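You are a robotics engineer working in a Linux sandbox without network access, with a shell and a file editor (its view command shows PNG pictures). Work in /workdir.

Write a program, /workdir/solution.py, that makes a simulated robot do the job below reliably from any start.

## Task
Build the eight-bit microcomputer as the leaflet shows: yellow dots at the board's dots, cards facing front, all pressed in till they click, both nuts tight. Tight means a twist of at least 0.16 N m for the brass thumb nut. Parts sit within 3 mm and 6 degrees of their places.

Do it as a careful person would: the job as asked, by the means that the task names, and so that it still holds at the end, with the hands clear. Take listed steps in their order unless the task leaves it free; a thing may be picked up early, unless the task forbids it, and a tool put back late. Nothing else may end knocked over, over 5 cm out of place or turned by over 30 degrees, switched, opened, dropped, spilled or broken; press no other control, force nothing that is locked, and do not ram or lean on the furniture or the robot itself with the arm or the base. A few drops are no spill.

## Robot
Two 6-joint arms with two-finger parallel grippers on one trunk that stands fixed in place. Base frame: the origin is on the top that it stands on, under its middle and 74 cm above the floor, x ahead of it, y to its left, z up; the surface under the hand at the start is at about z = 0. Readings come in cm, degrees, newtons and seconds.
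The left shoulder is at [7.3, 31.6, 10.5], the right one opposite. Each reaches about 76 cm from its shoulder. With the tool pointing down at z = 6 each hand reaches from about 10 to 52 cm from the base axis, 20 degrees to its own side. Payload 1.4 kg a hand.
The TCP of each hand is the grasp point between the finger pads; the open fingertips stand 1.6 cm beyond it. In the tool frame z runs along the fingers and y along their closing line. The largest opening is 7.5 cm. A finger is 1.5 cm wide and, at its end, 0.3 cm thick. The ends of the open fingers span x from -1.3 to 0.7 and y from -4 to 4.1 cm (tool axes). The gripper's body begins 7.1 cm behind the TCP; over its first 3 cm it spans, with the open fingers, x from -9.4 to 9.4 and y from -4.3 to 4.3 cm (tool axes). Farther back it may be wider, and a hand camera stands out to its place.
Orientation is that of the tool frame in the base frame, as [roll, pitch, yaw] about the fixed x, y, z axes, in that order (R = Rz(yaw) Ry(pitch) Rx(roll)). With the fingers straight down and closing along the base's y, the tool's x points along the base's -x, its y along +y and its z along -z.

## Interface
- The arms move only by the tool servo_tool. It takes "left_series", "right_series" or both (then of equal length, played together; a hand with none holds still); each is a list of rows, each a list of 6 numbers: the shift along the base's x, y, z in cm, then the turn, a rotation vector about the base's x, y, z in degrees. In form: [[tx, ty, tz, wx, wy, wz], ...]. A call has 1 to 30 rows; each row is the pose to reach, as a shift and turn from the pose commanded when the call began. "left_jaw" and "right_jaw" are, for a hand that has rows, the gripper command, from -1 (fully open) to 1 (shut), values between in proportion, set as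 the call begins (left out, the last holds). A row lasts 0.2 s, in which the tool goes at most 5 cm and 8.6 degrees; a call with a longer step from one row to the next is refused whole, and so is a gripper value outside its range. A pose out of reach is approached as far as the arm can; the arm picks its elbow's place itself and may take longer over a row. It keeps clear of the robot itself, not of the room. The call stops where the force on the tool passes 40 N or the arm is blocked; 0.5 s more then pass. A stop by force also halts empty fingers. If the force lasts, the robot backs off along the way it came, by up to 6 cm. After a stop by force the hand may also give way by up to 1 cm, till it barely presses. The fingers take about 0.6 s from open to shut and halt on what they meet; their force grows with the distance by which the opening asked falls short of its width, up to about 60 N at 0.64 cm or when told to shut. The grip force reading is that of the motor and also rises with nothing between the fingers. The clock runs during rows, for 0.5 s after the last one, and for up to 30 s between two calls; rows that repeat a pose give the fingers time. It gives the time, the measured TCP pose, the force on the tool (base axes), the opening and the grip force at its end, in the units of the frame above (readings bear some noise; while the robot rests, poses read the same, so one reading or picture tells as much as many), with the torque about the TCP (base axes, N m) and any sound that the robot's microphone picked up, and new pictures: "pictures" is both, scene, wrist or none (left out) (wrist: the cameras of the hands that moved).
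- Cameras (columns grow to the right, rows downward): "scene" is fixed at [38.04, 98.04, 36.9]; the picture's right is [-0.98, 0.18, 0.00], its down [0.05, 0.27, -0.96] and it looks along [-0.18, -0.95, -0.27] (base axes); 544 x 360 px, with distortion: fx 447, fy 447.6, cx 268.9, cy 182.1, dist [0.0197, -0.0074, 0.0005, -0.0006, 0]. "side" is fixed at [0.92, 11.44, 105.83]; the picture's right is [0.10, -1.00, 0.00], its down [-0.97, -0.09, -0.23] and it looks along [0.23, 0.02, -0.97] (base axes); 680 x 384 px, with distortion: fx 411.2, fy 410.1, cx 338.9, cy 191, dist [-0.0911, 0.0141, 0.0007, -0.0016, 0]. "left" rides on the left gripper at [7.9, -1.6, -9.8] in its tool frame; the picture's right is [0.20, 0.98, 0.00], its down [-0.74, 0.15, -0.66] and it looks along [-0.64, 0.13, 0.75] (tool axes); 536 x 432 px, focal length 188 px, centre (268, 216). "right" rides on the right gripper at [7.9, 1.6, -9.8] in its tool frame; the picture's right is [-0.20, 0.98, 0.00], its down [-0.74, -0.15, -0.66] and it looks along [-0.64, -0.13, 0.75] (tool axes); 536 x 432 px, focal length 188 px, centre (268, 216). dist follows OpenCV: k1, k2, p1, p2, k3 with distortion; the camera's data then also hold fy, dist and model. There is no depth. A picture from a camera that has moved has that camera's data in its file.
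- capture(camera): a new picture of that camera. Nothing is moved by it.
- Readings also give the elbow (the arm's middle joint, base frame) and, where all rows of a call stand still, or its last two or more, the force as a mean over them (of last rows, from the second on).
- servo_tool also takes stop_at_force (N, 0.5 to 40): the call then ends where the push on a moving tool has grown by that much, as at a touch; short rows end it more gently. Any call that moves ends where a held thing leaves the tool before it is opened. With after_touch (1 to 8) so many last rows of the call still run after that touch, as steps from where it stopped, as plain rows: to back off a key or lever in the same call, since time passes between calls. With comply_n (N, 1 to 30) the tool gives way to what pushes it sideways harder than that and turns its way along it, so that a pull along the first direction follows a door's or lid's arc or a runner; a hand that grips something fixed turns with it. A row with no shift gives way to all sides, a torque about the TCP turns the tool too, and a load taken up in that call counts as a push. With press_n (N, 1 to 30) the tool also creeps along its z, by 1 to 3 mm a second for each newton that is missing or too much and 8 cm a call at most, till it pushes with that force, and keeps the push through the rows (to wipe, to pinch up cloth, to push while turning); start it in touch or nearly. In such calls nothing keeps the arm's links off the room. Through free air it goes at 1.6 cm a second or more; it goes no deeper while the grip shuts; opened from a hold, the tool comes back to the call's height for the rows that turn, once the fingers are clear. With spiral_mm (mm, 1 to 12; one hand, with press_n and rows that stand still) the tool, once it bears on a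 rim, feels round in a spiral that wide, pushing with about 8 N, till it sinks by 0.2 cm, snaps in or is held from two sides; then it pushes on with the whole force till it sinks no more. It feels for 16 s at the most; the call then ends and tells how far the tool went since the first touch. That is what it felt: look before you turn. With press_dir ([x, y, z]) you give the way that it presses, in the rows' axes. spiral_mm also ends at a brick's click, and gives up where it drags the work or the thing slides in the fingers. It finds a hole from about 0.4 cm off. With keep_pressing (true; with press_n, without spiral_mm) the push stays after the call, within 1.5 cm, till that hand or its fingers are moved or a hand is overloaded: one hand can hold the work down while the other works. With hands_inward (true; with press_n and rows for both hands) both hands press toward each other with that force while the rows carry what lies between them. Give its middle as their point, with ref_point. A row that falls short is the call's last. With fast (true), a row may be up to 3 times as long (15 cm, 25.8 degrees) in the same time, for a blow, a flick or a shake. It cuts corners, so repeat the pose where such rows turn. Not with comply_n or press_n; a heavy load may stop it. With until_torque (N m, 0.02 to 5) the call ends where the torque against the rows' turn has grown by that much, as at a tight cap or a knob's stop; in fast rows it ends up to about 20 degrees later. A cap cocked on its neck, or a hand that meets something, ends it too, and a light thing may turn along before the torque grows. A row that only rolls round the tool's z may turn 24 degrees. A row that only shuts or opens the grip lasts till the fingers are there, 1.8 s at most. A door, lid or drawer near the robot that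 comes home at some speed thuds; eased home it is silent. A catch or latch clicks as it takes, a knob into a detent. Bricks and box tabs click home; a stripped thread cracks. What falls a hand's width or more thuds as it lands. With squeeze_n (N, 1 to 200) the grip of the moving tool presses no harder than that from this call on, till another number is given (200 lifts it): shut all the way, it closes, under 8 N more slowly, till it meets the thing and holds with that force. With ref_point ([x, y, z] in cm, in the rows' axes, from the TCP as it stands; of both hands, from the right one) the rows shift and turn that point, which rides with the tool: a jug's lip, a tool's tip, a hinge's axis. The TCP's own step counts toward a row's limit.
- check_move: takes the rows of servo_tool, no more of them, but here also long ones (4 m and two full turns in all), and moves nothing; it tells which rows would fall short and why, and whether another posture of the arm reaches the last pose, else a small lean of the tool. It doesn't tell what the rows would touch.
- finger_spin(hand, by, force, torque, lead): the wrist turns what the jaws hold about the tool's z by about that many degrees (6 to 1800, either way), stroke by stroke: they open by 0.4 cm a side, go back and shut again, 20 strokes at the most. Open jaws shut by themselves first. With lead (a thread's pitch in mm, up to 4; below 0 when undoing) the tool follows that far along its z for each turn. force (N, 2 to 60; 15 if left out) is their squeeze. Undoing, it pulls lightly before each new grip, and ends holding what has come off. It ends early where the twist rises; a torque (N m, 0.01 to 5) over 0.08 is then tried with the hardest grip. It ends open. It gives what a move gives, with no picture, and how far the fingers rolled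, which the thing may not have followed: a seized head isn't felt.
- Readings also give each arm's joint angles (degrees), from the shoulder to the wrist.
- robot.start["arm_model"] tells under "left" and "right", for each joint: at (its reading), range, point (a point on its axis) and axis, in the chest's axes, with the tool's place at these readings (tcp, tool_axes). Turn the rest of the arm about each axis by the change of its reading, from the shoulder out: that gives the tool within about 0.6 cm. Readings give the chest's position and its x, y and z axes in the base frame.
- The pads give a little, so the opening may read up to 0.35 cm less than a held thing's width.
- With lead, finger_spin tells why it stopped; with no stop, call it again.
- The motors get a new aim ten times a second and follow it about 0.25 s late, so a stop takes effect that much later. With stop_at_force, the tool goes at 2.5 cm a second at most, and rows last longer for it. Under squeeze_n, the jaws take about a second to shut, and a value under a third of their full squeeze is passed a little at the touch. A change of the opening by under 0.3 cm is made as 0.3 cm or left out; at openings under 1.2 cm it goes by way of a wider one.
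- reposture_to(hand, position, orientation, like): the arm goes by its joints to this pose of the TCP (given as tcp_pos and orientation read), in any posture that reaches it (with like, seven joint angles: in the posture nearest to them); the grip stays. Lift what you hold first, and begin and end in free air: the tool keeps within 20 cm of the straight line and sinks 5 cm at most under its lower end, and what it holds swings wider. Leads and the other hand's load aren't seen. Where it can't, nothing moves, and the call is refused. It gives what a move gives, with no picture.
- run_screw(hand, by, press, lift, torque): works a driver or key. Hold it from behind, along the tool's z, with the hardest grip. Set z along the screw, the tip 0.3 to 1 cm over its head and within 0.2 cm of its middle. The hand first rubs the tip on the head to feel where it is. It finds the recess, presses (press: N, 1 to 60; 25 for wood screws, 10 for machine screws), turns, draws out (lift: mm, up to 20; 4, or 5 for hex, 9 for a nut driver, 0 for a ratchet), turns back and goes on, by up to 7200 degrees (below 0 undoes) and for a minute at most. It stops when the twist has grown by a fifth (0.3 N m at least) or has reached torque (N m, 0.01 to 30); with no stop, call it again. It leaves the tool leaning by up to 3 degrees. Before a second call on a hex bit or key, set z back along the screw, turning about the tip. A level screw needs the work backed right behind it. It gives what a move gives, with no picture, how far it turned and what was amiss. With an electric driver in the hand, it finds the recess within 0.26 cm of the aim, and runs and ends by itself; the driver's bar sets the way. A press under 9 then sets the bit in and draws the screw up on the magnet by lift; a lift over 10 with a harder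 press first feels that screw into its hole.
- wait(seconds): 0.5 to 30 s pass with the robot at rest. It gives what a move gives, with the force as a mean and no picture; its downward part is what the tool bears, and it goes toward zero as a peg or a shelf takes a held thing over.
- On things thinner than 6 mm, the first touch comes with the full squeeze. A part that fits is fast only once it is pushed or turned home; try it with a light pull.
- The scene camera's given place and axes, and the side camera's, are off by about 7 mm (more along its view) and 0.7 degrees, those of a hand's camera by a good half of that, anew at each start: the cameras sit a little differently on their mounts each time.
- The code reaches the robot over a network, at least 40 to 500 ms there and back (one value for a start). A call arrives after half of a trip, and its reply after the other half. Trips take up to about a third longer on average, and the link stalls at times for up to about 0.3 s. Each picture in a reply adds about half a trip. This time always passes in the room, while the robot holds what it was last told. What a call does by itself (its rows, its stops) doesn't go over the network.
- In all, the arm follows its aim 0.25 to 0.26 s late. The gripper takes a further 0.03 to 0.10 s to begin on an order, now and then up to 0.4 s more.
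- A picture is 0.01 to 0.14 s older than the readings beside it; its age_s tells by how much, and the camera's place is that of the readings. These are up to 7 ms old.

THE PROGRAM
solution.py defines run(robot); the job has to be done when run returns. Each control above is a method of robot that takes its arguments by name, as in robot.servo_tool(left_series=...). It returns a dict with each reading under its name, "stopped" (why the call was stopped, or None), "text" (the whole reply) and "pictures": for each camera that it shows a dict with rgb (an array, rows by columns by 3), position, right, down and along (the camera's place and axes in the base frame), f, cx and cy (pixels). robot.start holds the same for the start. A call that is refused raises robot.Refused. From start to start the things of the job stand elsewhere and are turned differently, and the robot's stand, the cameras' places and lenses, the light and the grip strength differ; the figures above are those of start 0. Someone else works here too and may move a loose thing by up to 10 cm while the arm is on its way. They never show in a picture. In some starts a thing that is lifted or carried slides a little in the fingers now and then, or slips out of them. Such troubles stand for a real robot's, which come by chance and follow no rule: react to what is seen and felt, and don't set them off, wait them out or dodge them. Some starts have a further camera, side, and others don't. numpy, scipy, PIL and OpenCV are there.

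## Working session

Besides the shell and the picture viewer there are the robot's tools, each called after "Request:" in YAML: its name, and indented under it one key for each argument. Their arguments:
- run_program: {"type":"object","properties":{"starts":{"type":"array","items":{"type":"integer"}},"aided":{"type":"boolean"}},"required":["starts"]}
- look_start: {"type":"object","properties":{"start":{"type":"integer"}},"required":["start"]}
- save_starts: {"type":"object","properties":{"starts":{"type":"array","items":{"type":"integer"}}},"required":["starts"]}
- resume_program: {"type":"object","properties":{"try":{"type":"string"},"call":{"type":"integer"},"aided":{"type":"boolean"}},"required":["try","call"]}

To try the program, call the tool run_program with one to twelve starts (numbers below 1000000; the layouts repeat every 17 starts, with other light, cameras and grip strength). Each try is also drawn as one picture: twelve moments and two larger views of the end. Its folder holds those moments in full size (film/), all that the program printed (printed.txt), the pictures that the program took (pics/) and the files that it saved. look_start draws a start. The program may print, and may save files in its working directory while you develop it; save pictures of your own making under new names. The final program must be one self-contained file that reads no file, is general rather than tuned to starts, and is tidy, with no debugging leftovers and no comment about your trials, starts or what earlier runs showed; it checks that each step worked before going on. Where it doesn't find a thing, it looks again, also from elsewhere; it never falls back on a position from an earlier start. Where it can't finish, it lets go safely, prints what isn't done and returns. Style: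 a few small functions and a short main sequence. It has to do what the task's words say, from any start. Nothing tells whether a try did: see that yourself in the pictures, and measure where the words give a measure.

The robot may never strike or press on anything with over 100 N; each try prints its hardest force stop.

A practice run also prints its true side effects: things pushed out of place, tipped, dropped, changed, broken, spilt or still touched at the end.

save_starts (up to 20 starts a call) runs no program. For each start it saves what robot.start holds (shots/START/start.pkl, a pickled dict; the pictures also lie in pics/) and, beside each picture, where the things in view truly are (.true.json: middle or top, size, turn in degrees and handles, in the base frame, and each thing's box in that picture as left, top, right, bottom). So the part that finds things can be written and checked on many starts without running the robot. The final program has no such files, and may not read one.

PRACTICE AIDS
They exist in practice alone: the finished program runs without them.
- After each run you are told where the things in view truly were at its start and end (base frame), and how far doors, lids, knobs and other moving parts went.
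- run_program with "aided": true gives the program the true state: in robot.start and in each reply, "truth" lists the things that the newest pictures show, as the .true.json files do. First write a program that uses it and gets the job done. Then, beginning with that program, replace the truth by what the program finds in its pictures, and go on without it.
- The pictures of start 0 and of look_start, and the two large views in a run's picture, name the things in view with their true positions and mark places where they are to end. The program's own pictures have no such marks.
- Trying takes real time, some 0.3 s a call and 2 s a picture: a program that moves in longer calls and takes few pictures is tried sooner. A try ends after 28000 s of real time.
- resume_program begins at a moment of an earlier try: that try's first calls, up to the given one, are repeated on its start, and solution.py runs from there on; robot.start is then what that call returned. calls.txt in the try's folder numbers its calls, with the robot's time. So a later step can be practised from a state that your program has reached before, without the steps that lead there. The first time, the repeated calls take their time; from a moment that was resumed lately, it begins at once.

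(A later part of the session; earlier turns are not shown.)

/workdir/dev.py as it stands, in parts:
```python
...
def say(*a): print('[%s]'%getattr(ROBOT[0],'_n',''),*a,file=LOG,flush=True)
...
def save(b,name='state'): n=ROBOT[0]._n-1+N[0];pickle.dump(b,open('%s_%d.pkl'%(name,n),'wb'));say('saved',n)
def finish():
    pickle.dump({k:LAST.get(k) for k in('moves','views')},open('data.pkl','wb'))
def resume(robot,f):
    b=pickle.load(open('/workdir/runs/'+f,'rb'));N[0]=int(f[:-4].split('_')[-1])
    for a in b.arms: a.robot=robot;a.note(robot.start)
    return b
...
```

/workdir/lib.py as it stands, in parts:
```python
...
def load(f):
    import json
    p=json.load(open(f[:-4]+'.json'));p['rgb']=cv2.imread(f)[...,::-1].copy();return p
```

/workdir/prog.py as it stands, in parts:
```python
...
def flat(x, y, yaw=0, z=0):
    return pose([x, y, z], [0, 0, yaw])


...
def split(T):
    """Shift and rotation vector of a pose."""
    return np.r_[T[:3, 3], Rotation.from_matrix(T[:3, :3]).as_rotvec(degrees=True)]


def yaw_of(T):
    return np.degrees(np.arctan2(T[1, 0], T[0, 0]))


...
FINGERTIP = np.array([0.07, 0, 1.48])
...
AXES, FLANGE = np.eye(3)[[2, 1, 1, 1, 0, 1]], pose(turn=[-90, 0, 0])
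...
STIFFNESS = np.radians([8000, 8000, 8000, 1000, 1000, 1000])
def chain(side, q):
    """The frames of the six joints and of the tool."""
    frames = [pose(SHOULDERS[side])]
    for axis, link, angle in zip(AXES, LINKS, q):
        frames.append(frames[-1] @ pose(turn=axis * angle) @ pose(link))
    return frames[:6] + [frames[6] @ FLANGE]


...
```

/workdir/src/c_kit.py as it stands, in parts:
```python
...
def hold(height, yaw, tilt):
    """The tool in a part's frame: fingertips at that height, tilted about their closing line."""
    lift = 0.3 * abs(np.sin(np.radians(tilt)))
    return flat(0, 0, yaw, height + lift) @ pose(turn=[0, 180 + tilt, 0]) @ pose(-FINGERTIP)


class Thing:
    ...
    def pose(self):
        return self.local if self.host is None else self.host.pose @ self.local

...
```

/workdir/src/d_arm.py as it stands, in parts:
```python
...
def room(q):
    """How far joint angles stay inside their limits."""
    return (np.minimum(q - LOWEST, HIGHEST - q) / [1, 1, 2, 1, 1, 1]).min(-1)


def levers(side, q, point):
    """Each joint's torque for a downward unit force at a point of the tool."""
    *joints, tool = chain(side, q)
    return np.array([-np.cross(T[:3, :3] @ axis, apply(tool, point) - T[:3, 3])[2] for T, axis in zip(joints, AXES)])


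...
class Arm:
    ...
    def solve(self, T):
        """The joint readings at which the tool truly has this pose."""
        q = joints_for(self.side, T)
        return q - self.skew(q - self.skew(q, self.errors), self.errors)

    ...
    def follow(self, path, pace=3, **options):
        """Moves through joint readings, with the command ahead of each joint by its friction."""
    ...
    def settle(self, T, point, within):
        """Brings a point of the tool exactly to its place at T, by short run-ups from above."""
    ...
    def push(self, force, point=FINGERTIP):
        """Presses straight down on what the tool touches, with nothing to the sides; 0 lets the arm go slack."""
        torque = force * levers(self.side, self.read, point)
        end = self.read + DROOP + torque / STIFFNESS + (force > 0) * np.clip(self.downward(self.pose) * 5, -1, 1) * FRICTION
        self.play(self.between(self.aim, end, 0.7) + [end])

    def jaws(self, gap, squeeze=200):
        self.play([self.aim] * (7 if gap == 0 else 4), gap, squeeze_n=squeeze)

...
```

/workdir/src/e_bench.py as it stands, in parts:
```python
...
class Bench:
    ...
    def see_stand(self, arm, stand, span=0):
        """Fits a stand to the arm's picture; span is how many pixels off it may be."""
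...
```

```bash
cd /workdir && cat src/e_bench.py src/f_skills.py dev.py solution.py
```

```text
# ---------------------------------------------------------------- the bench: where things are, and ways between them

HAND = np.vstack([grid(np.linspace(-9.4, 9.4, 9), np.linspace(-4.3, 4.3, 5), [-7.1, -10]),
                  grid([-9.4, -4.4, 1], [-6, 6], [-11, -15]), grid([10.5], [-3, 3], [-9, -12])])
PARKED = {"left": np.array([45, -3, 93, 80, 90, 0.0]), "right": np.array([-45, -3, 93, 80, 90, 0.0])}


class Bench:
    """The arms and the things of the job."""

    def __init__(self, robot):
        self.arms = [Arm(robot, side) for side in SHOULDERS]
        self.board, self.tray = make_board(), make_tray()
        self.rack = Thing("rack", [box(0, 0, 11.2, 21.2, 0, 1.6, WOOD)], WOOD)
        self.stands, self.parts = [self.board, self.tray, self.rack], make_parts()
        self.robot_body = Thing("robot", [box(0, 0, 9, 9, 0, 100)] + [box(6, y, 9, 9, 0, 16) for y in (30, -30)]
                                + [box(6, y, 8, 22, 0, 1) for y in (26, -26)], BLACK, 50)
        self.robot_body.put(pose())
        # A Kalman filter's state: ten errors of each arm, then x, y and yaw of each stand.
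        self.state = np.zeros(29)
        self.spread = np.diag(np.array(([2.5] * 6 + [1, 1, 3, 3]) * 2 + [30] * 9) ** 2.0)

    def learn(self, arm, stand, seen):
        """Refines an arm's errors from a stand, which lies flat on the table, as its camera saw it."""
        a, s = 10 * self.arms.index(arm) + np.arange(10), 20 + 3 * self.stands.index(stand) + np.arange(3)

        def miss(state):
            tool = chain(arm.side, arm.read + arm.skew(arm.read, state[a]))[-1]
            return split(inv(tool) @ flat(*state[s]) @ inv(arm.mount @ seen))

        T = arm.camera @ seen
        self.spread[s, s] += [0.003, 0.003, 0.02]
        for _ in range(2):
            J = np.zeros((6, 29))
            for k in np.r_[a, s]:
                J[:, k] = (miss(self.state + 0.01 * np.eye(29)[k]) - miss(self.state)) / 0.01
            total = J @ self.spread @ J.T + np.diag([0.2, 0.2, 0.2, 0.6, 0.6, 0.6]) ** 2
            error = miss(self.state)
            if error @ inv(total) @ error < 40 and self.spread[s[0], s[0]] < 100:
                break
            self.state[s], self.spread[s], self.spread[:, s] = [*T[:2, 3], yaw_of(T)], 0, 0
            self.spread[s, s] = 99
        else:
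            return
        gain = self.spread @ J.T @ inv(total)
        self.state -= gain @ error
        self.spread -= gain @ J @ self.spread
        for k, each in enumerate(self.arms):
            each.errors = self.state[10 * k:10 * k + 10]

    def scene(self, stand):
        """A stand's model with the parts on it."""
        solids = [s for part in self.parts if part.host is stand for s in moved(part.solids, part.local)]
        return Model(stand.solids + solids, stand.step)

    def see_stand(self, arm, stand, span=0):
        """Fits a stand to the arm's picture; span is how many pixels off it may be."""
        model, T = self.scene(stand), inv(arm.camera) @ stand.pose
        hidden = arm.hidden(moved(arm.held.solids, arm.held.local) if arm.held else [])
        if span:
            T = aligned(arm.image, hidden, model, T, TABLE, span)
        T, quality = track(arm.image, hidden, model, T, TABLE, (3, 3, 3, 5, 5, 5), WIDE if span else WIDE[3:])
        if quality > 0.25:
            if span:
                self.learn(arm, stand, T)
            stand.put(arm.camera @ T)
        return quality > 0.25

    def see_part(self, arm, part, slack, ground, reaches=NARROW, pivot=np.eye(4)):
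        T, quality = track(arm.image, arm.hidden(), part.model, inv(arm.camera) @ part.pose, ground, slack, reaches, pivot)
        if quality > 0.2:
            part.put(arm.camera @ T, part.host)
        return quality

    def clearance(self, arm, q, gap, skip=None):
        """How far the hand, and what it holds, would stay from everything else at these joint readings."""
        tool = arm.tool_at(q)
        tips = [low + (high - low) * k for low, high, _ in fingers(gap) for k in (-0.5, 0, 0.35, 0.7, 1)]
        load = [apply(arm.held.local, arm.held.model.points[::5])] if arm.held else []
        points = apply(tool, np.vstack([HAND] + tips + load))
        things = [t for t in self.stands + self.parts + [self.robot_body]
                  if t.local is not None and t is not arm.held and t is not skip]
        before_leaflet = (52 + 0.5 * points[:, 2] - points[:, 0])[points[:, 2] > 3]
        return min(points[:, 2].min(), before_leaflet.min(), *(t.distance(points).min() for t in things))

    def rise(self, arm, q, level):
        """A way straight up till the lowest point is at that level, leaning the hand where the wrist ends."""
        tool = arm.tool_at(q)
        foot = (tool @ arm.held.local)[:3, 3] if arm.held else apply(tool, FINGERTIP)
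        axis, path, lean = apply(flat(0, 0, q[0]), [0, 1, 0]), [q], 0
        for height in np.linspace(0, level - foot[2], int(max(level - foot[2], 0) / 1.5) + 2)[1:] * (level > foot[2]):
            for lean in sorted(np.arange(-60, 61, 2), key=lambda a: abs(a - lean)):
                q = arm.solve(up(height) @ pose(foot, axis * lean) @ pose(-foot) @ tool)
                if room(q) > 1.5:
                    path.append(q)
                    break
        return path

    def travel(self, arm, goal, gap=None):
        """Goes to joint readings by the lowest way that is clear, once the other arm is out of the way."""
        for other in self.arms:
            if other is not arm and np.abs(other.read - PARKED[other.side]).max() > 8 and goal is not PARKED[arm.side]:
                self.travel(other, PARKED[other.side])
        width, ways = max(arm.gap, gap or 0), []
        enough = min(1.5, *(self.clearance(arm, q, width) - 0.3 for q in (arm.read, goal)))
        for level in (0, 4, 6.5, 9.5, 12, 15, 19):
            out, home = self.rise(arm, arm.read, level), self.rise(arm, goal, level)[::-1]
            path = out[1:] + arm.between(out[-1], home[0], 2) + home[1:]
            ways.append((min(self.clearance(arm, q, width) for q in path), path))
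            if ways[-1][0] >= enough:
                break
        clear, path = max(ways, key=lambda way: way[0])
        if clear < min(enough, 0.3):
            raise Setback("no clear way for the %s arm" % arm.side)
        arm.follow(path, gap=gap)


# ---------------------------------------------------------------- picking and placing

TILTS = sorted(range(-45, 46, 5), key=abs)
HAND_OVER = 25


def fits(bench, arm, part, T, grasp):
    """Whether the open hand is clear of everything else with the part at T."""
    q = arm.solve(up(2) @ T @ grasp)
    return bench.clearance(arm, q, part.width + 1.6, part) > 0.3


def free_spots(bench, part):
    """Poses on the table, between the arms, where a part may be set down."""
    others = [t for t in bench.stands + bench.parts + [bench.robot_body] if t is not part]
    spots = []
    for x, y, yaw in grid(np.arange(14, 45, 3), np.arange(-15, 28, 3), range(0, 1 if part.kind == "nut" else 360, 30)):
        T = flat(x, y, yaw)
        outline = apply(T, part.model.points[::9] * [1, 1, 0] + [0, 0, 0.5])
        if min(t.distance(outline).min() for t in others) > 2.5:
            spots.append(T)
    return np.array(spots).reshape(-1, 4, 4)


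def plan(bench, part):
    """The arm and grasp for a part, and where it goes: None for its seat, or a spot to take it anew."""
    spins = np.array([flat(0, 0, turn) for turn in part.turns])
    seats, options = bench.board.pose @ part.seat @ spins, []
    holds = [(arm, hold(part.height, yaw, tilt), abs(tilt) * (0.5 + abs(tilt) / 40))
             for arm in bench.arms for yaw in part.yaws for tilt in TILTS]
    takes = [cost + arm.strain(part.pose @ grasp, 2.5) for arm, grasp, cost in holds]
    gives = [arm.strain(seats @ grasp, part.depth + 1.5).min() for arm, grasp, _ in holds]
    options += [(take + give, arm, grasp, None) for (arm, grasp, _), take, give in zip(holds, takes, gives)]
    if min(option[0] for option in options) > HAND_OVER and part.kind != "card":
        spots = free_spots(bench, part)
        at = [np.min([arm.strain(spots @ spin @ grasp, 2.5) for spin in spins[::2]], 0) for arm, grasp, _ in holds]
        onward = np.min([cost + give + there for (_, _, cost), give, there in zip(holds, gives, at)], 0)
        onward += 0.1 * norm(spots[:, :2, 3] - part.pose[:2, 3], axis=1)
        for (arm, grasp, _), take, there in zip(holds, takes, at):
            options += [(HAND_OVER + take + (there + onward)[k], arm, grasp, spots[k]) for k in np.argsort(there + onward)[:3]]
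    for cost, arm, grasp, spot in sorted((o for o in options if o[0] < np.inf), key=lambda option: option[0]):
        if fits(bench, arm, part, part.pose, grasp) and (spot is None or fits(bench, arm, part, spot, grasp)):
            return arm, grasp, spot
    raise Setback("no arm can bring the %s to its place" % part.name)


def easiest(arm, part, T, lift):
    """Of the ways in which the held part may lie at T, the one that suits the arm best."""
    ways = np.array([T @ flat(0, 0, turn) for turn in part.turns])
    tools = ways @ inv(part.local)
    return flat(0, 0, part.turns[np.argmin(arm.strain(tools, lift) + 0.05 * np.abs(joints_for(arm.side, tools)[:, 5]))])


def look_at(bench, arm, part, span=0):
    """Takes a picture and fits a part that is at rest, after the stand that it is on."""
    arm.snap()
    if part.host and not bench.see_stand(arm, part.host, span):
        raise Setback("the %s is not where it was" % part.host.name)
    slack = (0.2, 0.1, 0.03, 1, 0.2, 0.5) if part.kind == "card" else (1, 1, 0.03 if part.host else 0.2, 0.3, 0.3, 4)
    if part.kind == "nut":
        slack = slack[:5] + (0.01,)
    quality = bench.see_part(arm, part, slack, part.host.colour if part.host else TABLE, WIDE if span and not part.host else NARROW)
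    if quality < 0.2 and part.kind != "card":
        raise Setback("the %s is not where it was" % part.name)


def hover(bench, arm, T, height, gap=None):
    q = arm.solve(T)
    foot = (T @ arm.held.local)[2, 3] if arm.held else apply(T, FINGERTIP)[2]
    bench.travel(arm, bench.rise(arm, q, foot + height)[-1], gap)


def pick(bench, arm, part, grasp):
    hover(bench, arm, part.pose @ grasp, 4, min(part.width + 1.8, 7.5))
    look_at(bench, arm, part, 24)
    arm.go(up(1.6) @ part.pose @ grasp)
    look_at(bench, arm, part)
    arm.settle(part.pose @ grasp, FINGERTIP, 0.07)
    look_at(bench, arm, part)
    arm.push(0)
    arm.jaws(0, 30 if part.kind == "chip" else 60)
    if abs(arm.gap - part.width) > 0.3:
        arm.jaws(min(part.width + 1.8, 7.5))
        arm.go(up(3) @ arm.pose)
        raise Setback("the fingers missed the %s" % part.name)
    off = split(inv(part.pose @ grasp) @ arm.pose) * [1, 0, 1, 0, 1, 0]
    part.put(arm.pose @ inv(grasp @ pose(off[:3], off[3:])), arm)
    arm.held = part
    arm.go(up(1.5) @ arm.pose, 1)


def let_go(arm, part, host):
    arm.push(0)
    arm.jaws(min(part.width + 1.2, 7.5))
    part.put(part.pose, host)
    arm.held = None
    arm.go(up(part.top - part.height + 0.8) @ arm.pose, 1)


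def set_down(bench, arm, part, spot):
    T = spot @ easiest(arm, part, spot, 2.5) @ inv(part.local)
    hover(bench, arm, T, 2.5)
    arm.settle(up(0.5) @ T, part.local[:3, 3], 0.2)
    arm.lower(1)
    let_go(arm, part, None)
    part.put(flat(*part.pose[:2, 3], yaw_of(part.pose)))


def fetch(bench, part):
    """Gets a part into a hand that can fit it, by way of the table if need be."""
    for _ in range(3):
        arm, grasp, spot = plan(bench, part)
        pick(bench, arm, part, grasp)
        if spot is None:
            return arm
        set_down(bench, arm, part, spot)
    raise Setback("the %s can't be handed over" % part.name)


import sys,pickle,time,os
sys.path.insert(0,'/workdir')
import prog
from prog import *
np.set_printoptions(precision=2,suppress=True,linewidth=200)
LOG=open('log.txt','w');ROBOT=[None];N=[0];LAST={}
def say(*a): print('[%s]'%getattr(ROBOT[0],'_n',''),*a,file=LOG,flush=True)
def wrap(cls,name):
    def deco(f):
        old=getattr(cls,name)
        setattr(cls,name,lambda *a,**k:f(old,*a,**k));return f
    return deco
@wrap(Arm,'note')
def _(old,s,o):
    old(s,o);ROBOT[0]=s.robot;s.F=np.array(o[s.side+'_ft_force']);s.M=np.array(o[s.side+'_wrist_torque']);s.t=o['time'];s.ff=o[s.side+'_finger_force']
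    extra=[l for l in o['text'].split('\n') if not any(l.startswith(x) for x in('time','left_','right_','chest','left joints','right joints','truth'))]
    if (extra or o['stopped']) and o is not s.robot.start: say('  !!',o['stopped'],extra)
    if hasattr(s,'aim'): LAST.setdefault('moves',[]).append((s.side,s.read,s.aim,s.F,s.M))
Arm.__getstate__=lambda s:{k:v for k,v in s.__dict__.items() if k not in('robot',)}
def draw(image,hidden,model,T,ground,z=2,crop=(0,0,536,262)):
    im=cv2.resize(np.ascontiguousarray(image.astype(np.uint8)[...,::-1]),None,fx=z,fy=z,interpolation=cv2.INTER_CUBIC)
    pts,out,step=model.edges(T,ground,hidden)
    if len(pts):
        uv,n,w=nearest_edges(image,T,pts,out,step,1);r=((uv-pixels(apply(T,pts)))*n).sum(1);w=w/(1+(r/.45)**2)**2
        for p,k in zip((pixels(apply(T,pts))+.5)*z-.5,w): cv2.circle(im,tuple(int(round(a*16)) for a in p),10,(255,255,0) if k>.3 else (0,0,255),-1,cv2.LINE_AA,4)
    return im[crop[1]*z:crop[3]*z,crop[0]*z:crop[2]*z][::-1,::-1]
TRACKS=[]
@wrap(prog,'track')
def _(old,image,hidden,model,start,ground,*a):
    T,q=old(image,hidden,model,start,ground,*a);LAST['track']=(image,hidden,model,T,ground);LAST['q']=q;return T,q
def dump(tag,z=2,crop=(0,0,536,262)):
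    cv2.imwrite('%03d_%s.jpg'%(getattr(ROBOT[0],'_n',0),tag.replace(' ','_')),draw(*LAST['track'],z=z,crop=crop),[1,92])
@wrap(Bench,'see_stand')
def _(old,s,arm,stand,*a,**k):
    P=stand.pose;r=old(s,arm,stand,*a,**k);say(' see',stand.name,a,'q %.2f'%LAST['q'],split(inv(P)@stand.pose));dump(stand.name)
    LAST.setdefault('views',[]).append(dict(n=arm.robot._n,side=arm.side,read=arm.read,gap=arm.gap,mount=arm.mount,stand=stand.name,T=LAST['track'][3],q=LAST['q'],image=arm.image.astype(np.uint8),hidden=LAST['track'][1]))
    return r
@wrap(Bench,'see_part')
def _(old,s,arm,part,*a,**k):
    P=part.pose;r=old(s,arm,part,*a,**k);say(' see',part.name,'q %.2f'%LAST['q'],split(inv(P)@part.pose));dump(part.name,3,(130,40,410,240));return r
@wrap(Arm,'settle')
def _(old,s,T,point,*a,**k):
    n=s.robot._n;r=old(s,T,point,*a,**k);say(' settle',s.robot._n-n,apply(s.pose,point)-apply(T,point),split(inv(T)@s.pose)[3:],'bias',s.bias);return r
def save(b,name='state'): n=ROBOT[0]._n-1+N[0];pickle.dump(b,open('%s_%d.pkl'%(name,n),'wb'));say('saved',n)
def finish():
    pickle.dump({k:LAST.get(k) for k in('moves','views')},open('data.pkl','wb'))
def resume(robot,f):
    b=pickle.load(open('/workdir/runs/'+f,'rb'));N[0]=int(f[:-4].split('_')[-1])
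    for a in b.arms: a.robot=robot;a.note(robot.start)
    return b
def truth(robot,name,cam='side'):
    return [(t['centre'],t['yaw'],t['tilt'],t['foot_top_z']) for t in robot.capture(camera=cam).get('truth',[]) if name in t['name']]
def cheat(b,lay):
    L=pickle.load(open('/workdir/layouts.pkl','rb'))[lay]
    g=lambda n:[flat(*t['centre'][:2],t['yaw'],t['foot_top_z'][0]) for t in L if n in t['name']]
    b.board.put(g('main')[0]);b.tray.put(g('processor')[0]@flat(3.09,-4.77,0,-.4));b.rack.put(g('red c')[0]@flat(0,.12,0,-.8))
    src=[g('processor')[0],*g('memory'),g('window')[0],g('timer')[0],g('clock')[0],g('relay')[0]]+[g(c[0].split()[0]+' c')[0]@pose([0,.12,0],[2.3,0,0]) for c in CARDS]+g('bar')+g('nut')
    for p,T in zip(b.parts,src): p.put(T,dict(chip=b.tray,nut=b.tray,card=b.rack,bar=None)[p.kind])
import sys; sys.path.insert(0,'/workdir')
from dev import *
def run(robot):
  try:
    b=resume(robot,'015_start4/state_137.pkl');a=b.arms[0];nut=a.held
    def tr():
        T=robot.capture(camera='left');a.image=T['pictures']['left']['rgb'].astype(np.float32);b.see_stand(a,b.board)
        return [(t['centre'],t['yaw'],t['tilt'],t['foot_top_z']) for t in T['truth'] if ('nut' in t['name'] and t['centre'][2]>5) or 'main' in t['name']]
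    def turn(deg,F=0):
        P=b.board.pose@nut.seat;T=a.pose;qs=[]
        for k in np.linspace(0,deg,int(abs(deg)/6)+2)[1:]:
            q=a.solve(P@flat(0,0,-k)@inv(P)@T)
            if room(q)<3: break
            qs.append(q+F*levers(a.side,q,FINGERTIP)/STIFFNESS)
        if qs: a.follow(qs)
        got=split(inv(P)@a.pose@inv(T)@P);say('turn',deg,len(qs),got,'F',a.F,'M',a.M,'lag',a.aim-a.read,'gap',a.gap);return len(qs)
    a.push(0)
    for i in range(3):
        n=turn(50,3);say(tr())
        if n<8: break
    a.push(0);a.jaws(3.6);a.held=None;nut.put(b.board.pose@nut.seat@up(.4),b.board);say(tr());a.go(up(1.8)@a.pose)
    G=hold(.6,0,0);P=lambda y:b.board.pose@nut.seat@flat(0,0,y)@G
    ys=np.arange(0,360,5);ok=np.array([room(a.solve(P(y)))>5 for y in ys]);y0=ys[ok&~np.roll(ok,-1)][0];say('start yaw',y0,ok.sum()*5)
    hover(b,a,P(y0),1.8);save(b)
    for s in range(5):
        tr();a.settle(P(y0),FINGERTIP,.1);a.push(0);a.jaws(0,20);say('grip',a.gap,a.ff,split(inv(P(y0))@a.pose))
        for i in range(2):
            turn(100);say(tr())
        a.push(0);a.jaws(3.6);a.follow([a.solve(P(y)) for y in np.linspace(y0-190,y0,30)]);save(b)
  finally: finish()
```

```bash
cd /workdir && cat > solution.py <<'EOF'
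import sys; sys.path.insert(0,'/workdir')
from dev import *
def run(robot):
  try:
    b=resume(robot,'016_start4/state_223.pkl');a=b.arms[0];nut=b.parts[13] if b.parts[13].host is b.board else b.parts[14]
    def tr():
        T=robot.capture(camera='left');a.image=T['pictures']['left']['rgb'].astype(np.float32);b.see_stand(a,b.board)
        return [(t['centre'],t['yaw'],t['tilt'],t['foot_top_z']) for t in T['truth'] if ('nut' in t['name'] and t['centre'][2]>5) or 'main' in t['name']]
    def turn(deg,F=0):
        P=b.board.pose@nut.seat;T=a.pose;qs=[]
        for k in np.linspace(0,deg,int(abs(deg)/6)+2)[1:]:
            q=a.solve(P@flat(0,0,-k)@inv(P)@T)
            if room(q)<3: break
            qs.append(q+F*levers(a.side,q,FINGERTIP)/STIFFNESS)
        if qs: a.follow(qs)
        got=split(inv(P)@a.pose@inv(T)@P);say('turn',deg,len(qs),got,'F',a.F,'M',a.M,'lag',a.aim-a.read,'gap',a.gap);return len(qs)
    G=hold(.55,0,0);P=lambda y:b.board.pose@nut.seat@flat(0,0,y)@G
    y0=180
    for s in range(7):
        tr();a.settle(P(y0),FINGERTIP,.1);a.push(0);a.jaws(0,20);say('grip',a.gap,a.ff,split(inv(P(y0))@a.pose))
        for i in range(4):
            turn(55);say(tr())
        a.push(0);a.jaws(3.6);a.follow([a.solve(P(y)) for y in np.linspace(y0-210,y0,30)]);save(b)
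  finally: finish()
EOF
cat runs/016_start4/calls.txt | tail -5
```

```text
219 521.9 s servo_tool
220 523.7 s servo_tool
221 529.5 s servo_tool
222 535.1 s servo_tool
223 538.8 s servo_tool
```

Request:
resume_program:
  try: "016_start4"
  call: 223
  aided: true

```text
start 4: the program crashed; ended at 824 s after 96 calls; force stops 0; side effects: eb nut1 is still touched; picture: runs/017_start4/film.png
truly, at the start (base frame, cm): green main board middle [29.9, 17.7, 4.9], turned -83.0 degrees; hold-down bar middle [46.4, 16.1, 0.5], turned -11.0 degrees; white processor chip middle [36.3, -8.7, 0.8], turned -88.0 degrees; black memory chip middle [26.9, -15.8, 0.8], turned -88.0 degrees; black memory chip middle [31.5, -8.5, 0.8], turned -88.0 degrees; grey window chip middle [21.9, -8.8, 0.8], turned -88.0 degrees; purple timer chip middle [31.7, -15.7, 0.8], turned -88.0 degrees; silver clock module middle [36.5, -16.1, 0.9], turned -88.0 degrees; blue relay middle [22.1, -16.0, 1.3], turned -88.0 degrees; red circuit card middle [41.2, 44.2, 3.9], turned -82.0 degrees; yellow circuit card middle [32.9, 42.9, 3.9], turned -82.0 degrees; blue circuit card middle [49.5, 45.4, 3.9], turned -82.0 degrees; white circuit card middle [45.4, 44.8, 3.9], turned -82.0 degrees; black circuit card middle [37.1, 43.5, 3.9], turned -82.0 degrees; brass thumb nut middle [41.3, -15.1, 1.1], turned -88.0 degrees; brass thumb nut middle [41.0, -7.9, 1.1], turned -88.0 degrees
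truly, at the end (base frame, cm): green main board middle [29.8, 17.8, 4.9], turned -83.0 degrees; hold-down bar middle [29.1, 24.0, 8.5], turned -83.0 degrees; white processor chip middle [36.3, -8.7, 0.8], turned -88.0 degrees; black memory chip middle [26.9, -15.8, 0.8], turned -88.0 degrees; black memory chip middle [31.5, -8.5, 0.8], turned -88.0 degrees; grey window chip middle [21.9, -8.8, 0.8], turned -88.0 degrees; purple timer chip middle [31.7, -15.6, 0.8], turned -88.0 degrees; silver clock module middle [36.5, -16.1, 0.9], turned -88.0 degrees; blue relay middle [22.1, -16.0, 1.3], turned -88.0 degrees; red circuit card middle [34.2, 24.6, 4.9], turned -82.0 degrees; yellow circuit card middle [32.9, 42.9, 3.9], turned -82.0 degrees; blue circuit card middle [49.5, 45.4, 3.9], turned -82.0 degrees; white circuit card middle [45.4, 44.8, 3.9], turned -82.0 degrees; black circuit card middle [37.1, 43.5, 3.9], turned -82.0 degrees; brass thumb nut middle [41.3, -15.1, 1.1], turned -88.0 degrees; brass thumb nut middle [20.9, 22.9, 9.7], turned 129.0 degrees
Traceback (most recent call last):
  File "solution.py", line 22, in run
    turn(55);say(tr())
    ~~~~^^^^
  File "solution.py", line 15, in turn
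    if qs: a.follow(qs)
           ~~~~~~~~^^^^
  File "/workdir/prog.py", line 438, in follow
    self.play(aims[1:] + aims[-1:], **options)
    ~~~~~~~~~^^^^^^^^^^^^^^^^^^^^^^^^^^^^^^^^^
  File "/workdir/prog.py", line 415, in play
    raise Setback("the %s arm was stopped: %s" % (self.side, reply["stopped"]))
prog.Setback: the left arm was stopped: stopped in row 18 (left hand): the held thing left the tool; the commanded pose is now the measured one
```

```bash
cd /workdir && grep -v " see \|settle\|saved" runs/017_start4/log.txt | sed -e 's/np.float64//g' | cut -c1-220
```

```text
[5] grip 2.3 15.6 [-0.01 -0.06 -0.04  0.21  0.08  0.11]
[6] turn 55 10 [  0.02  -0.07  -0.09  -1.21  -0.12 -54.73] F [-3.7  2.2 -0.4] M [0.   0.06 0.07] lag [-0.34  0.3  -0.93 -1.38  0.7   1.2 ] gap 2.3
[7] [([29.8, 17.8, 4.9], -83.0, 0, [0.0, 9.8]), ([20.9, 22.9, 9.9], 131.0, 0, [9.2, 10.5])]
[8] turn 55 10 [ -0.05  -0.02  -0.05  -0.63   0.37 -54.59] F [-4.3  1.3 -0.4] M [0.13 0.01 0.05] lag [-0.37  0.81 -1.15 -1.14 -0.33  1.32] gap 2.32
[9] [([29.8, 17.8, 4.9], -83.0, 0, [0.0, 9.8]), ([20.9, 22.9, 9.9], 77.0, 0, [9.2, 10.5])]
[10] turn 55 10 [ -0.07  -0.01   0.04   0.6    0.08 -54.66] F [ 3.  -2.  -0.6] M [ 0.05 -0.03  0.06] lag [-0.48 -0.72  0.02  0.71 -0.44  1.14] gap 2.32
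[11] [([29.8, 17.8, 4.9], -83.0, 0, [0.0, 9.8]), ([20.9, 22.9, 9.9], 23.0, 0, [9.2, 10.5])]
[12] turn 55 10 [  0.06  -0.04   0.03   0.34  -0.69 -54.4 ] F [ 2.5 -1.4  0.3] M [-0.04 -0.09  0.14] lag [-0.83 -0.94  0.27  0.76  0.14  1.05] gap 2.32
[13] [([29.8, 17.8, 4.9], -83.0, 0, [0.0, 9.8]), ([20.9, 22.9, 9.9], -31.0, 0, [9.2, 10.5])]
[22] grip 2.29 16.5 [-0.05 -0.08 -0.01  0.2   0.03 -0.06]
[23] turn 55 10 [ -0.    -0.06  -0.06  -1.21  -0.03 -55.03] F [-3.7  1.7  0. ] M [0.08 0.07 0.05] lag [-0.28  0.28 -0.86 -1.42  0.79  0.97] gap 2.29
[24] [([29.8, 17.8, 4.9], -83.0, 0, [0.0, 9.8]), ([20.9, 22.9, 9.8], -87.0, 0, [9.2, 10.5])]
[25] turn 55 10 [ -0.06  -0.01  -0.06  -0.74   0.29 -54.69] F [-3.8  1.3  0.2] M [0.12 0.01 0.1 ] lag [-0.46  0.7  -1.1  -1.17 -0.41  1.13] gap 2.29
[26] [([29.8, 17.8, 4.9], -83.0, 0, [0.0, 9.8]), ([20.9, 22.9, 9.8], -143.0, 0, [9.2, 10.5])]
[27] turn 55 10 [ -0.06  -0.03   0.03   0.56   0.05 -54.65] F [ 3.7 -0.5 -0.3] M [-0.1  -0.05  0.12] lag [-0.44 -0.72 -0.    0.78 -0.48  1.18] gap 2.27
[28] [([29.8, 17.8, 4.9], -83.0, 0, [0.0, 9.8]), ([20.9, 22.9, 9.8], 162.0, 0, [9.2, 10.5])]
[29] turn 55 10 [  0.08   0.01   0.04   0.76  -0.79 -54.81] F [ 2.2 -0.6 -0.4] M [ 0.05 -0.02  0.06] lag [-0.82 -0.55  0.07  0.97  0.19  0.65] gap 2.29
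[30] [([29.8, 17.8, 4.9], -83.0, 0, [0.0, 9.8]), ([20.9, 22.9, 9.8], 107.0, 0, [9.2, 10.5])]
[39] grip 2.29 15.4 [ 0.01 -0.13 -0.01  0.2   0.08 -0.09]
[40] turn 55 10 [  0.02  -0.03  -0.07  -1.11  -0.37 -54.73] F [-3.   1.1 -0.5] M [0.18 0.13 0.04] lag [-0.6   0.27 -0.9  -1.33  0.46  0.94] gap 2.27
[41] [([29.8, 17.8, 4.9], -83.0, 0, [0.0, 9.8]), ([20.9, 22.9, 9.8], 54.0, 0, [9.1, 10.4])]
[42] turn 55 10 [ -0.09  -0.01  -0.05  -0.53   0.47 -54.58] F [-3.   0.9  0. ] M [ 0.15 -0.05  0.06] lag [-0.38  0.95 -1.23 -1.09 -0.22  1.32] gap 2.27
[43] [([29.8, 17.8, 4.9], -83.0, 0, [0.0, 9.8]), ([20.9, 22.9, 9.8], 1.0, 0, [9.1, 10.4])]
[44] turn 55 10 [ -0.05  -0.01   0.04   0.6   -0.05 -54.86] F [ 3.  -1.1  0.2] M [0.06 0.   0.06] lag [-0.52 -0.69  0.02  0.79 -0.56  0.9 ] gap 2.27
[45] [([29.8, 17.8, 4.9], -83.0, 0, [0.0, 9.8]), ([20.9, 22.9, 9.8], -54.0, 0, [9.1, 10.4])]
[46] turn 55 10 [  0.08   0.05   0.04   0.84  -0.6  -54.71] F [ 4.  -0.3  0.3] M [-0.08  0.    0.09] lag [-0.72 -0.6   0.06  1.05 -0.24  0.85] gap 2.27
[47] [([29.8, 17.8, 4.9], -83.0, 0, [0.0, 9.8]), ([20.9, 22.9, 9.8], -108.0, 0, [9.1, 10.4])]
[56] grip 2.3 15.7 [-0.06 -0.09  0.02 -0.02  0.02 -0.17]
[57] turn 55 10 [ -0.03  -0.03  -0.09  -0.86   0.16 -54.91] F [-4.2  2.4 -0.2] M [-0.01 -0.01  0.06] lag [-0.28  0.61 -1.09 -1.16 -0.1   1.08] gap 2.29
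[58] [([29.8, 17.8, 4.9], -83.0, 0, [0.0, 9.8]), ([20.9, 22.9, 9.7], -160.0, 0, [9.1, 10.4])]
[59] turn 55 10 [ -0.03  -0.02  -0.05  -0.66   0.22 -54.6 ] F [-2.5  1.   0.4] M [0.1  0.09 0.08] lag [-0.43  0.77 -1.12 -1.15 -0.47  1.25] gap 2.29
[60] [([29.8, 17.8, 4.9], -83.0, 0, [0.0, 9.8]), ([20.9, 22.9, 9.7], 147.0, 0, [9.1, 10.4])]
[61] turn 55 10 [ -0.07  -0.05   0.04   0.48   0.04 -54.46] F [ 2.8 -2.3  0.2] M [ 0.   -0.08  0.09] lag [-0.5  -0.78  0.07  0.68 -0.51  1.31] gap 2.27
[62] [([29.8, 17.8, 4.9], -83.0, 0, [0.0, 9.8]), ([20.9, 22.9, 9.7], 95.0, 0, [9.1, 10.4])]
[63] turn 55 10 [ -0.     0.07   0.06   0.94  -0.31 -54.68] F [ 1.8 -2.6 -0.3] M [-0.03 -0.15  0.08] lag [-0.62 -0.51 -0.    1.01 -0.6   0.96] gap 2.27
[64] [([29.8, 17.8, 4.9], -83.0, 0, [0.0, 9.8]), ([20.9, 22.9, 9.7], 41.0, 0, [9.1, 10.4])]
[73] grip 2.3 16.1 [ 0.03 -0.04 -0.02  0.29  0.14 -0.14]
[74] turn 55 10 [  0.05  -0.02  -0.08  -0.78  -0.17 -54.63] F [-3.4  0.2 -1.9] M [0.11 0.1  0.07] lag [-0.44  0.6  -1.11 -1.1   0.59  1.21] gap 2.3
[75] [([29.8, 17.8, 4.9], -83.0, 0, [0.0, 9.8]), ([20.9, 22.9, 9.7], -10.0, 0, [9.0, 10.3])]
[76] turn 55 10 [ -0.05  -0.01  -0.08  -0.85   0.51 -54.69] F [-4.8  1.4 -0.4] M [ 0.05 -0.07  0.07] lag [-0.25  0.57 -1.05 -1.2  -0.2   1.35] gap 2.29
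[77] [([29.8, 17.8, 4.9], -83.0, 0, [0.0, 9.8]), ([20.9, 22.9, 9.7], -63.0, 0, [9.0, 10.3])]
[78] turn 55 10 [ -0.09  -0.02   0.05   0.57   0.06 -54.95] F [ 3.  -1.6 -1. ] M [ 0.13 -0.03  0.06] lag [-0.46 -0.66 -0.01  0.73 -0.46  0.87] gap 2.27
[79] [([29.8, 17.8, 4.9], -83.0, 0, [0.0, 9.8]), ([20.9, 22.9, 9.7], -116.0, 0, [9.0, 10.3])]
[80] turn 55 10 [  0.06   0.06   0.04   0.72  -0.37 -54.49] F [ 2.1 -0.8 -0.1] M [-0.02 -0.07  0.11] lag [-0.6  -0.84  0.16  0.99 -0.59  1.18] gap 2.27
[81] [([29.8, 17.8, 4.9], -83.0, 0, [0.0, 9.8]), ([20.9, 22.9, 9.7], -169.0, 0, [9.0, 10.3])]
[90] grip 2.3 15.9 [-0.   -0.05  0.02  0.14 -0.06  0.08]
[91] turn 55 10 [  0.07  -0.11  -0.09  -1.28  -0.34 -54.04] F [-2.6  1.8 -1.1] M [0.07 0.07 0.19] lag [-0.46  0.34 -1.03 -1.43  0.49  1.77] gap 2.3
[92] [([29.8, 17.8, 4.9], -83.0, 0, [0.0, 9.8]), ([20.9, 22.9, 9.7], 163.0, 0, [9.0, 10.3])]
[93] turn 55 10 [  0.01   0.12  -0.12  -0.35   0.73 -54.49] F [-2.9  1.2  0. ] M [ 0.1  -0.04  0.13] lag [-0.14  0.73 -1.18 -0.78  0.03  1.67] gap 2.27
[94] [([29.8, 17.8, 4.9], -83.0, 0, [0.0, 9.8]), ([20.9, 22.9, 9.7], 157.0, 0, [9.0, 10.3])]
[95] turn 55 10 [  0.27   0.11   0.1    1.33  -0.48 -54.27] F [ 4.4 -1.6 -0.3] M [0.03 0.11 0.2 ] lag [-0.37 -0.61  0.24  0.71 -0.78  1.63] gap 2.25
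[96] [([29.8, 17.8, 4.9], -83.0, 0, [0.0, 9.8]), ([20.9, 22.9, 9.7], 129.0, 0, [9.0, 10.3])]
[97]   !! stopped in row 18 (left hand): the held thing left the tool; the commanded pose is now the measured one ['stopped in row 18 (left hand): the held thing left the tool; the commanded pose is now the measured one'
```

```bash
cd /workdir && ls runs/017_start4/*.pkl && cat > solution.py <<'EOF'
import sys; sys.path.insert(0,'/workdir')
from dev import *
import glob
def run(robot):
  try:
    f=sorted(glob.glob('/workdir/runs/017_start4/state_*.pkl'))[-1].split('runs/')[1]
    b=resume(robot,f);a=b.arms[0];nut=b.parts[13] if b.parts[13].host is b.board else b.parts[14]
    def tr():
        T=robot.capture(camera='left');a.image=T['pictures']['left']['rgb'].astype(np.float32);b.see_stand(a,b.board)
        return [(t['centre'],t['yaw'],t['tilt'],t['foot_top_z']) for t in T['truth'] if ('nut' in t['name'] and t['centre'][2]>5) or 'main' in t['name']],round(yaw_of(b.board.pose),2)
    def turn(deg,F=0):
        P=b.board.pose@nut.seat;T=a.pose;qs=[]
        for k in np.linspace(0,deg,int(abs(deg)/6)+2)[1:]:
            q=a.solve(P@flat(0,0,-k)@inv(P)@T)
            if room(q)<3: break
            qs.append(q+F*levers(a.side,q,FINGERTIP)/STIFFNESS)
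        if qs: a.follow(qs)
        got=split(inv(P)@a.pose@inv(T)@P);say('turn',deg,len(qs),got,'F',a.F,'M',a.M,'lag',a.aim-a.read,'gap',a.gap);return len(qs)
    G=hold(.45,0,0);P=lambda y:b.board.pose@nut.seat@flat(0,0,y)@G
    y0=180
    for s in range(1):
        tr();a.settle(P(y0),FINGERTIP,.1);a.push(0);a.jaws(0,60);say('grip',a.gap,a.ff,split(inv(P(y0))@a.pose))
        for i in range(16):
            turn(10);say(tr())
        a.push(0);a.jaws(3.6);say(tr())
  finally: finish()
EOF
```

```text
runs/017_start4/data.pkl
runs/017_start4/state_240.pkl
runs/017_start4/state_257.pkl
runs/017_start4/state_274.pkl
runs/017_start4/state_291.pkl
runs/017_start4/state_308.pkl
```

Request:
resume_program:
  try: "017_start4"
  call: 308
  aided: true

```text
start 4: the program ran to its end; ended at 848 s after 39 calls; force stops 0; side effects: none; picture: runs/018_start4/film.png
truly, at the start (base frame, cm): green main board middle [29.9, 17.7, 4.9], turned -83.0 degrees; hold-down bar middle [46.4, 16.1, 0.5], turned -11.0 degrees; white processor chip middle [36.3, -8.7, 0.8], turned -88.0 degrees; black memory chip middle [26.9, -15.8, 0.8], turned -88.0 degrees; black memory chip middle [31.5, -8.5, 0.8], turned -88.0 degrees; grey window chip middle [21.9, -8.8, 0.8], turned -88.0 degrees; purple timer chip middle [31.7, -15.7, 0.8], turned -88.0 degrees; silver clock module middle [36.5, -16.1, 0.9], turned -88.0 degrees; blue relay middle [22.1, -16.0, 1.3], turned -88.0 degrees; red circuit card middle [41.2, 44.2, 3.9], turned -82.0 degrees; yellow circuit card middle [32.9, 42.9, 3.9], turned -82.0 degrees; blue circuit card middle [49.5, 45.4, 3.9], turned -82.0 degrees; white circuit card middle [45.4, 44.8, 3.9], turned -82.0 degrees;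 black circuit card middle [37.1, 43.5, 3.9], turned -82.0 degrees; brass thumb nut middle [41.3, -15.1, 1.1], turned -88.0 degrees; brass thumb nut middle [41.0, -7.9, 1.1], turned -88.0 degrees
truly, at the end (base frame, cm): green main board middle [29.8, 17.8, 4.9], turned -83.0 degrees; hold-down bar middle [29.1, 23.9, 8.5], turned -83.0 degrees; white processor chip middle [36.3, -8.7, 0.8], turned -88.0 degrees; black memory chip middle [26.9, -15.8, 0.8], turned -88.0 degrees; black memory chip middle [31.5, -8.5, 0.8], turned -88.0 degrees; grey window chip middle [21.9, -8.8, 0.8], turned -88.0 degrees; purple timer chip middle [31.7, -15.6, 0.8], turned -88.0 degrees; silver clock module middle [36.5, -16.1, 0.9], turned -88.0 degrees; blue relay middle [22.1, -16.0, 1.3], turned -88.0 degrees; red circuit card middle [34.2, 24.6, 4.9], turned -82.0 degrees; yellow circuit card middle [32.9, 42.9, 3.9], turned -82.0 degrees; blue circuit card middle [49.5, 45.4, 3.9], turned -82.0 degrees; white circuit card middle [45.4, 44.8, 3.9], turned -82.0 degrees; black circuit card middle [37.1, 43.5, 3.9], turned -82.0 degrees; brass thumb nut middle [41.3, -15.1, 1.1], turned -88.0 degrees; brass thumb nut middle [20.9, 22.9, 9.7], turned 107.0 degrees
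```

```bash
cd /workdir && grep -v " see \|settle\|saved" runs/018_start4/log.txt | sed -e 's/np.float64//g' | cut -c1-220
```

```text
[5] grip 2.27 53.2 [-0.07 -0.07  0.03 -0.05  0.04  0.08]
[6] turn 10 2 [-0.02  0.01 -0.   -0.84  0.2  -9.79] F [-4.6 -2.5  0.1] M [ 0.21 -0.17  0.1 ] lag [ 0.45  0.47 -0.84 -1.33  0.03  0.97] gap 2.27
[7] ([([29.8, 17.8, 4.9], -83.0, 0, [0.0, 9.8]), ([20.9, 22.9, 9.7], -179.0, 0, [9.0, 10.3])], (-83.95))
[8] turn 10 2 [ 0.03 -0.06 -0.04 -0.67  0.2  -9.6 ] F [-4.9  2.1 -0.6] M [ 0.05 -0.37  0.23] lag [-0.27  0.81 -1.13 -1.23 -0.61  1.41] gap 2.27
[9] ([([29.8, 17.8, 4.9], -83.0, 0, [0.0, 9.8]), ([20.9, 22.9, 9.7], 172.0, 0, [9.0, 10.3])], (-84.2))
[10] turn 10 2 [ 0.01 -0.01 -0.02 -0.45  0.3  -9.7 ] F [-4.4  0.4 -0.4] M [ 0.11 -0.17  0.17] lag [-0.25  0.9  -1.1  -1.15 -0.47  1.34] gap 2.29
[11] ([([29.8, 17.8, 4.9], -83.0, 0, [0.0, 9.8]), ([20.9, 22.9, 9.7], 163.0, 0, [9.0, 10.3])], (-84.19))
[12] turn 10 2 [-0.01 -0.01  0.   -0.44  0.18 -9.81] F [-4.5  1.6  0.4] M [-0.1  -0.46  0.19] lag [-0.46  0.93 -1.09 -1.15 -0.59  1.01] gap 2.29
[13] ([([29.8, 17.8, 4.9], -83.0, 0, [0.0, 9.8]), ([20.9, 22.9, 9.7], 153.0, 0, [9.0, 10.3])], (-84.18))
[14] turn 10 2 [ 0.    0.01  0.02 -0.53  0.18 -9.01] F [-6.3  1.1 -0.2] M [-0.11 -0.67  0.3 ] lag [-0.59  0.89 -1.05 -1.26 -0.65  1.68] gap 2.29
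[15] ([([29.8, 17.8, 4.9], -83.0, 0, [0.0, 9.8]), ([20.9, 22.9, 9.7], 144.0, 0, [9.0, 10.3])], (-84.08))
[16] turn 10 2 [-0.   -0.01  0.01 -0.35  0.37 -8.91] F [-6.   2.8 -0.1] M [-0.29 -0.55  0.3 ] lag [-0.44  1.05 -1.15 -1.22 -0.45  1.94] gap 2.29
[17] ([([29.8, 17.8, 4.9], -83.0, 0, [0.0, 9.8]), ([20.9, 22.9, 9.7], 136.0, 0, [9.0, 10.3])], (-84.15))
[18] turn 10 2 [-0.01 -0.01  0.   -0.36  0.28 -8.91] F [-5.1  3.7 -0.6] M [-0.3  -0.35  0.3 ] lag [-0.57  1.05 -1.18 -1.18 -0.55  1.81] gap 2.29
[19] ([([29.8, 17.8, 4.9], -83.0, 0, [0.0, 9.8]), ([20.9, 22.9, 9.6], 127.0, 0, [9.0, 10.3])], (-84.06))
[20] turn 10 2 [-0.01 -0.01 -0.02 -0.43  0.28 -7.82] F [-5.1  3.2  0.4] M [-0.33 -0.45  0.48] lag [-0.85  1.03 -1.22 -1.23 -0.64  2.63] gap 2.29
[21] ([([29.8, 17.8, 4.9], -83.0, 0, [0.0, 9.8]), ([20.9, 22.9, 9.6], 120.0, 0, [9.0, 10.3])], (-84.39))
[22] turn 10 2 [-0.01 -0.07  0.03 -0.39  0.53 -7.02] F [-5.3  2.   0.2] M [-0.12 -0.2   0.5 ] lag [-0.78  1.1  -1.19 -1.46 -0.47  3.51] gap 2.27
[23] ([([29.8, 17.8, 4.9], -83.0, 0, [0.0, 9.8]), ([20.9, 22.9, 9.7], 120.0, 0, [9.0, 10.3])], (-84.25))
[24] turn 10 2 [-0.    0.05  0.01 -0.11  0.88 -5.52] F [-5.   3.1  0.3] M [-0.25 -0.32  0.79] lag [-0.93  0.94 -1.05 -1.44 -0.15  4.89] gap 2.27
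[25] ([([29.8, 17.8, 4.9], -83.0, 0, [0.0, 9.8]), ([20.9, 22.9, 9.7], 119.0, 0, [9.0, 10.3])], (-84.4))
[26] turn 10 2 [-0.01  0.02 -0.01 -0.15  0.77 -4.82] F [-3.8  3.5  0.3] M [-0.34 -0.19  0.92] lag [-1.22  0.88 -1.07 -1.48 -0.33  5.29] gap 2.3
[27] ([([29.8, 17.8, 4.9], -83.0, 0, [0.0, 9.8]), ([20.9, 22.9, 9.7], 117.0, 0, [9.0, 10.3])], (-84.24))
[28] turn 10 2 [-0.02  0.01 -0.    0.41  0.58 -5.1 ] F [-1.2  2.6  0.3] M [-0.16 -0.23  0.79] lag [-1.12  0.33 -0.74 -1.18 -0.24  5.11] gap 2.32
[29] ([([29.8, 17.8, 4.9], -83.0, 0, [0.0, 9.8]), ([20.9, 22.9, 9.7], 116.0, 0, [9.0, 10.3])], (-84.38))
[30] turn 10 2 [-0.    0.06  0.02  1.19  0.05 -5.59] F [ 2.4  0.8 -0.7] M [-0.23 -0.13  0.73] lag [-1.1  -0.64  0.01 -0.64 -0.24  4.65] gap 2.34
[31] ([([29.8, 17.8, 4.9], -83.0, 0, [0.0, 9.8]), ([20.9, 22.9, 9.7], 115.0, 0, [9.0, 10.3])], (-84.34))
[32] turn 10 2 [ 0.03  0.09  0.01  1.24  0.13 -6.08] F [3.  0.1 0.4] M [-0.33 -0.11  0.65] lag [-0.81 -0.82  0.11 -0.6  -0.01  4.43] gap 2.34
[33] ([([29.8, 17.8, 4.9], -83.0, 0, [0.0, 9.8]), ([20.9, 22.9, 9.7], 114.0, 0, [9.0, 10.3])], (-84.43))
[34] turn 10 2 [ 0.02  0.05  0.    0.99 -0.19 -7.59] F [ 2.1 -0.2 -0.7] M [-0.25 -0.07  0.32] lag [-0.7  -0.74  0.02 -0.5  -0.28  3.  ] gap 2.32
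[35] ([([29.8, 17.8, 4.9], -83.0, 0, [0.0, 9.8]), ([20.9, 22.9, 9.6], 110.0, 0, [9.0, 10.3])], (-84.14))
[36] turn 10 2 [ 0.07  0.   -0.02  0.84 -0.72 -5.71] F [ 3.2  1.7 -0.4] M [-0.45 -0.17  0.65] lag [-1.27 -0.82  0.1  -0.52  0.63  4.33] gap 2.32
[37] ([([29.8, 17.8, 4.9], -83.0, 0, [0.0, 9.8]), ([20.9, 22.9, 9.6], 106.0, 0, [9.0, 10.3])], (-84.41))
[40] ([([29.8, 17.8, 4.9], -83.0, 0, [0.0, 9.8]), ([20.9, 22.9, 9.7], 107.0, 0, [9.0, 10.3])], (-84.09))
```

```bash
cd /workdir
cat > kreg.py <<'EOF'
import pickle,glob,numpy as np
from prog import *
rows=[]
for f in sorted(glob.glob('runs/01[0-8]*/data.pkl')):
    for side,q,aim,F,M in pickle.load(open(f,'rb'))['moves'] or []:
        *J,tool=chain(side,q)
        tau=[(T[:3,:3]@ax)@(np.cross((tool[:3,3]-T[:3,3])/100,F)+M) for T,ax in zip(J,AXES)]
        rows.append(np.r_[aim-q,tau])
R=np.array(rows);print(R.shape)
for j in range(6):
    x=np.radians(R[:,j]);y=R[:,6+j];k=np.abs(R[:,j])<12
    p=np.polyfit(x[k],y[k],1);print(j,p.round(2),np.std(y[k]-np.polyval(p,x[k])).round(2),R[k,j].min().round(1),R[k,j].max().round(1))
i=np.argsort(-np.abs(R[:,3]))[:12];print(R[i][:,[3,9,4,10]].round(2))
EOF
python kreg.py
```

```text
(326, 12)
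0 [-4.33  0.01] 0.31 -5.7 10.7
1 [-30.58  -0.27] 1.01 -9.4 6.7
2 [-60.19  -0.21] 0.68 -5.5 4.9
3 [-5.03  0.05] 0.67 -4.9 10.4
4 [-7.17  0.02] 0.22 -4.9 6.6
5 [-3.09 -0.01] 0.12 -5.3 9.4
[[ 3.733e+01 -8.000e-02  2.855e+01  2.300e-01]
 [-3.314e+01  3.000e-01  2.467e+01 -2.000e-02]
 [-2.896e+01 -8.000e-02 -1.563e+01 -1.300e-01]
 [ 2.277e+01  9.400e-01  1.740e+01 -3.720e+00]
 [ 1.614e+01 -9.600e-01 -4.930e+00  1.720e+00]
 [ 1.588e+01 -2.200e-01  1.853e+01 -3.090e+00]
 [ 1.231e+01  1.700e-01  3.290e+00  3.000e-01]
 [ 1.041e+01  6.100e-01  4.890e+00 -3.200e-01]
 [ 9.390e+00  9.700e-01 -7.000e-02  1.090e+00]
 [-4.940e+00 -1.500e-01 -3.780e+00  6.000e-02]
 [-3.470e+00  9.600e-01  6.620e+00 -1.110e+00]
 [-2.960e+00 -3.600e-01 -2.350e+00 -2.000e-02]]
```

```bash
cd /workdir && cat >> kreg.py <<'EOF'
from scipy.stats import theilslopes
k=(np.abs(R[:,:6])<7).all(1)
for j in range(6):
    x=np.radians(R[k,j]);y=R[k,6+j];s=theilslopes(y,x);print(j,np.round(s,2),np.median(np.abs(y-s[0]*x-s[1])).round(2))
Q=R[k];i=np.argsort(-np.abs(Q[:,3]))[:12];print(Q[i][:,[3,9]].round(2).tolist())
i=np.argsort(-np.abs(Q[:,4]))[:12];print(Q[i][:,[4,10]].round(2).tolist())
EOF
python kreg.py | tail -8
```

```text
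0 [-18.78  -0.04 -23.36 -14.74] 0.14
1 [-12.9   -0.15 -18.73  -8.41] 0.29
2 [-66.33  -0.13 -69.4  -63.17] 0.3
3 [-16.79  -0.04 -23.14 -10.86] 0.43
4 [-2.4  -0.01 -4.86 -0.03] 0.12
5 [-1.99 -0.01 -2.81 -1.2 ] 0.06
[[-4.94, -0.15], [-3.47, 0.96], [-2.96, -0.36], [-2.7, 1.19], [-2.47, -0.38], [-2.24, 1.17], [-2.24, 0.76], [-2.06, -0.56], [-2.06, 0.65], [-2.03, -0.41], [-1.96, -0.2], [-1.88, -0.32]]
[[6.62, -1.11], [5.71, -1.19], [4.73, -0.67], [4.73, -0.84], [3.84, -0.49], [3.83, -0.87], [-3.78, 0.06], [2.84, -0.66], [2.81, -0.46], [-2.35, -0.02], [1.9, -0.24], [-1.82, 0.05]]
```

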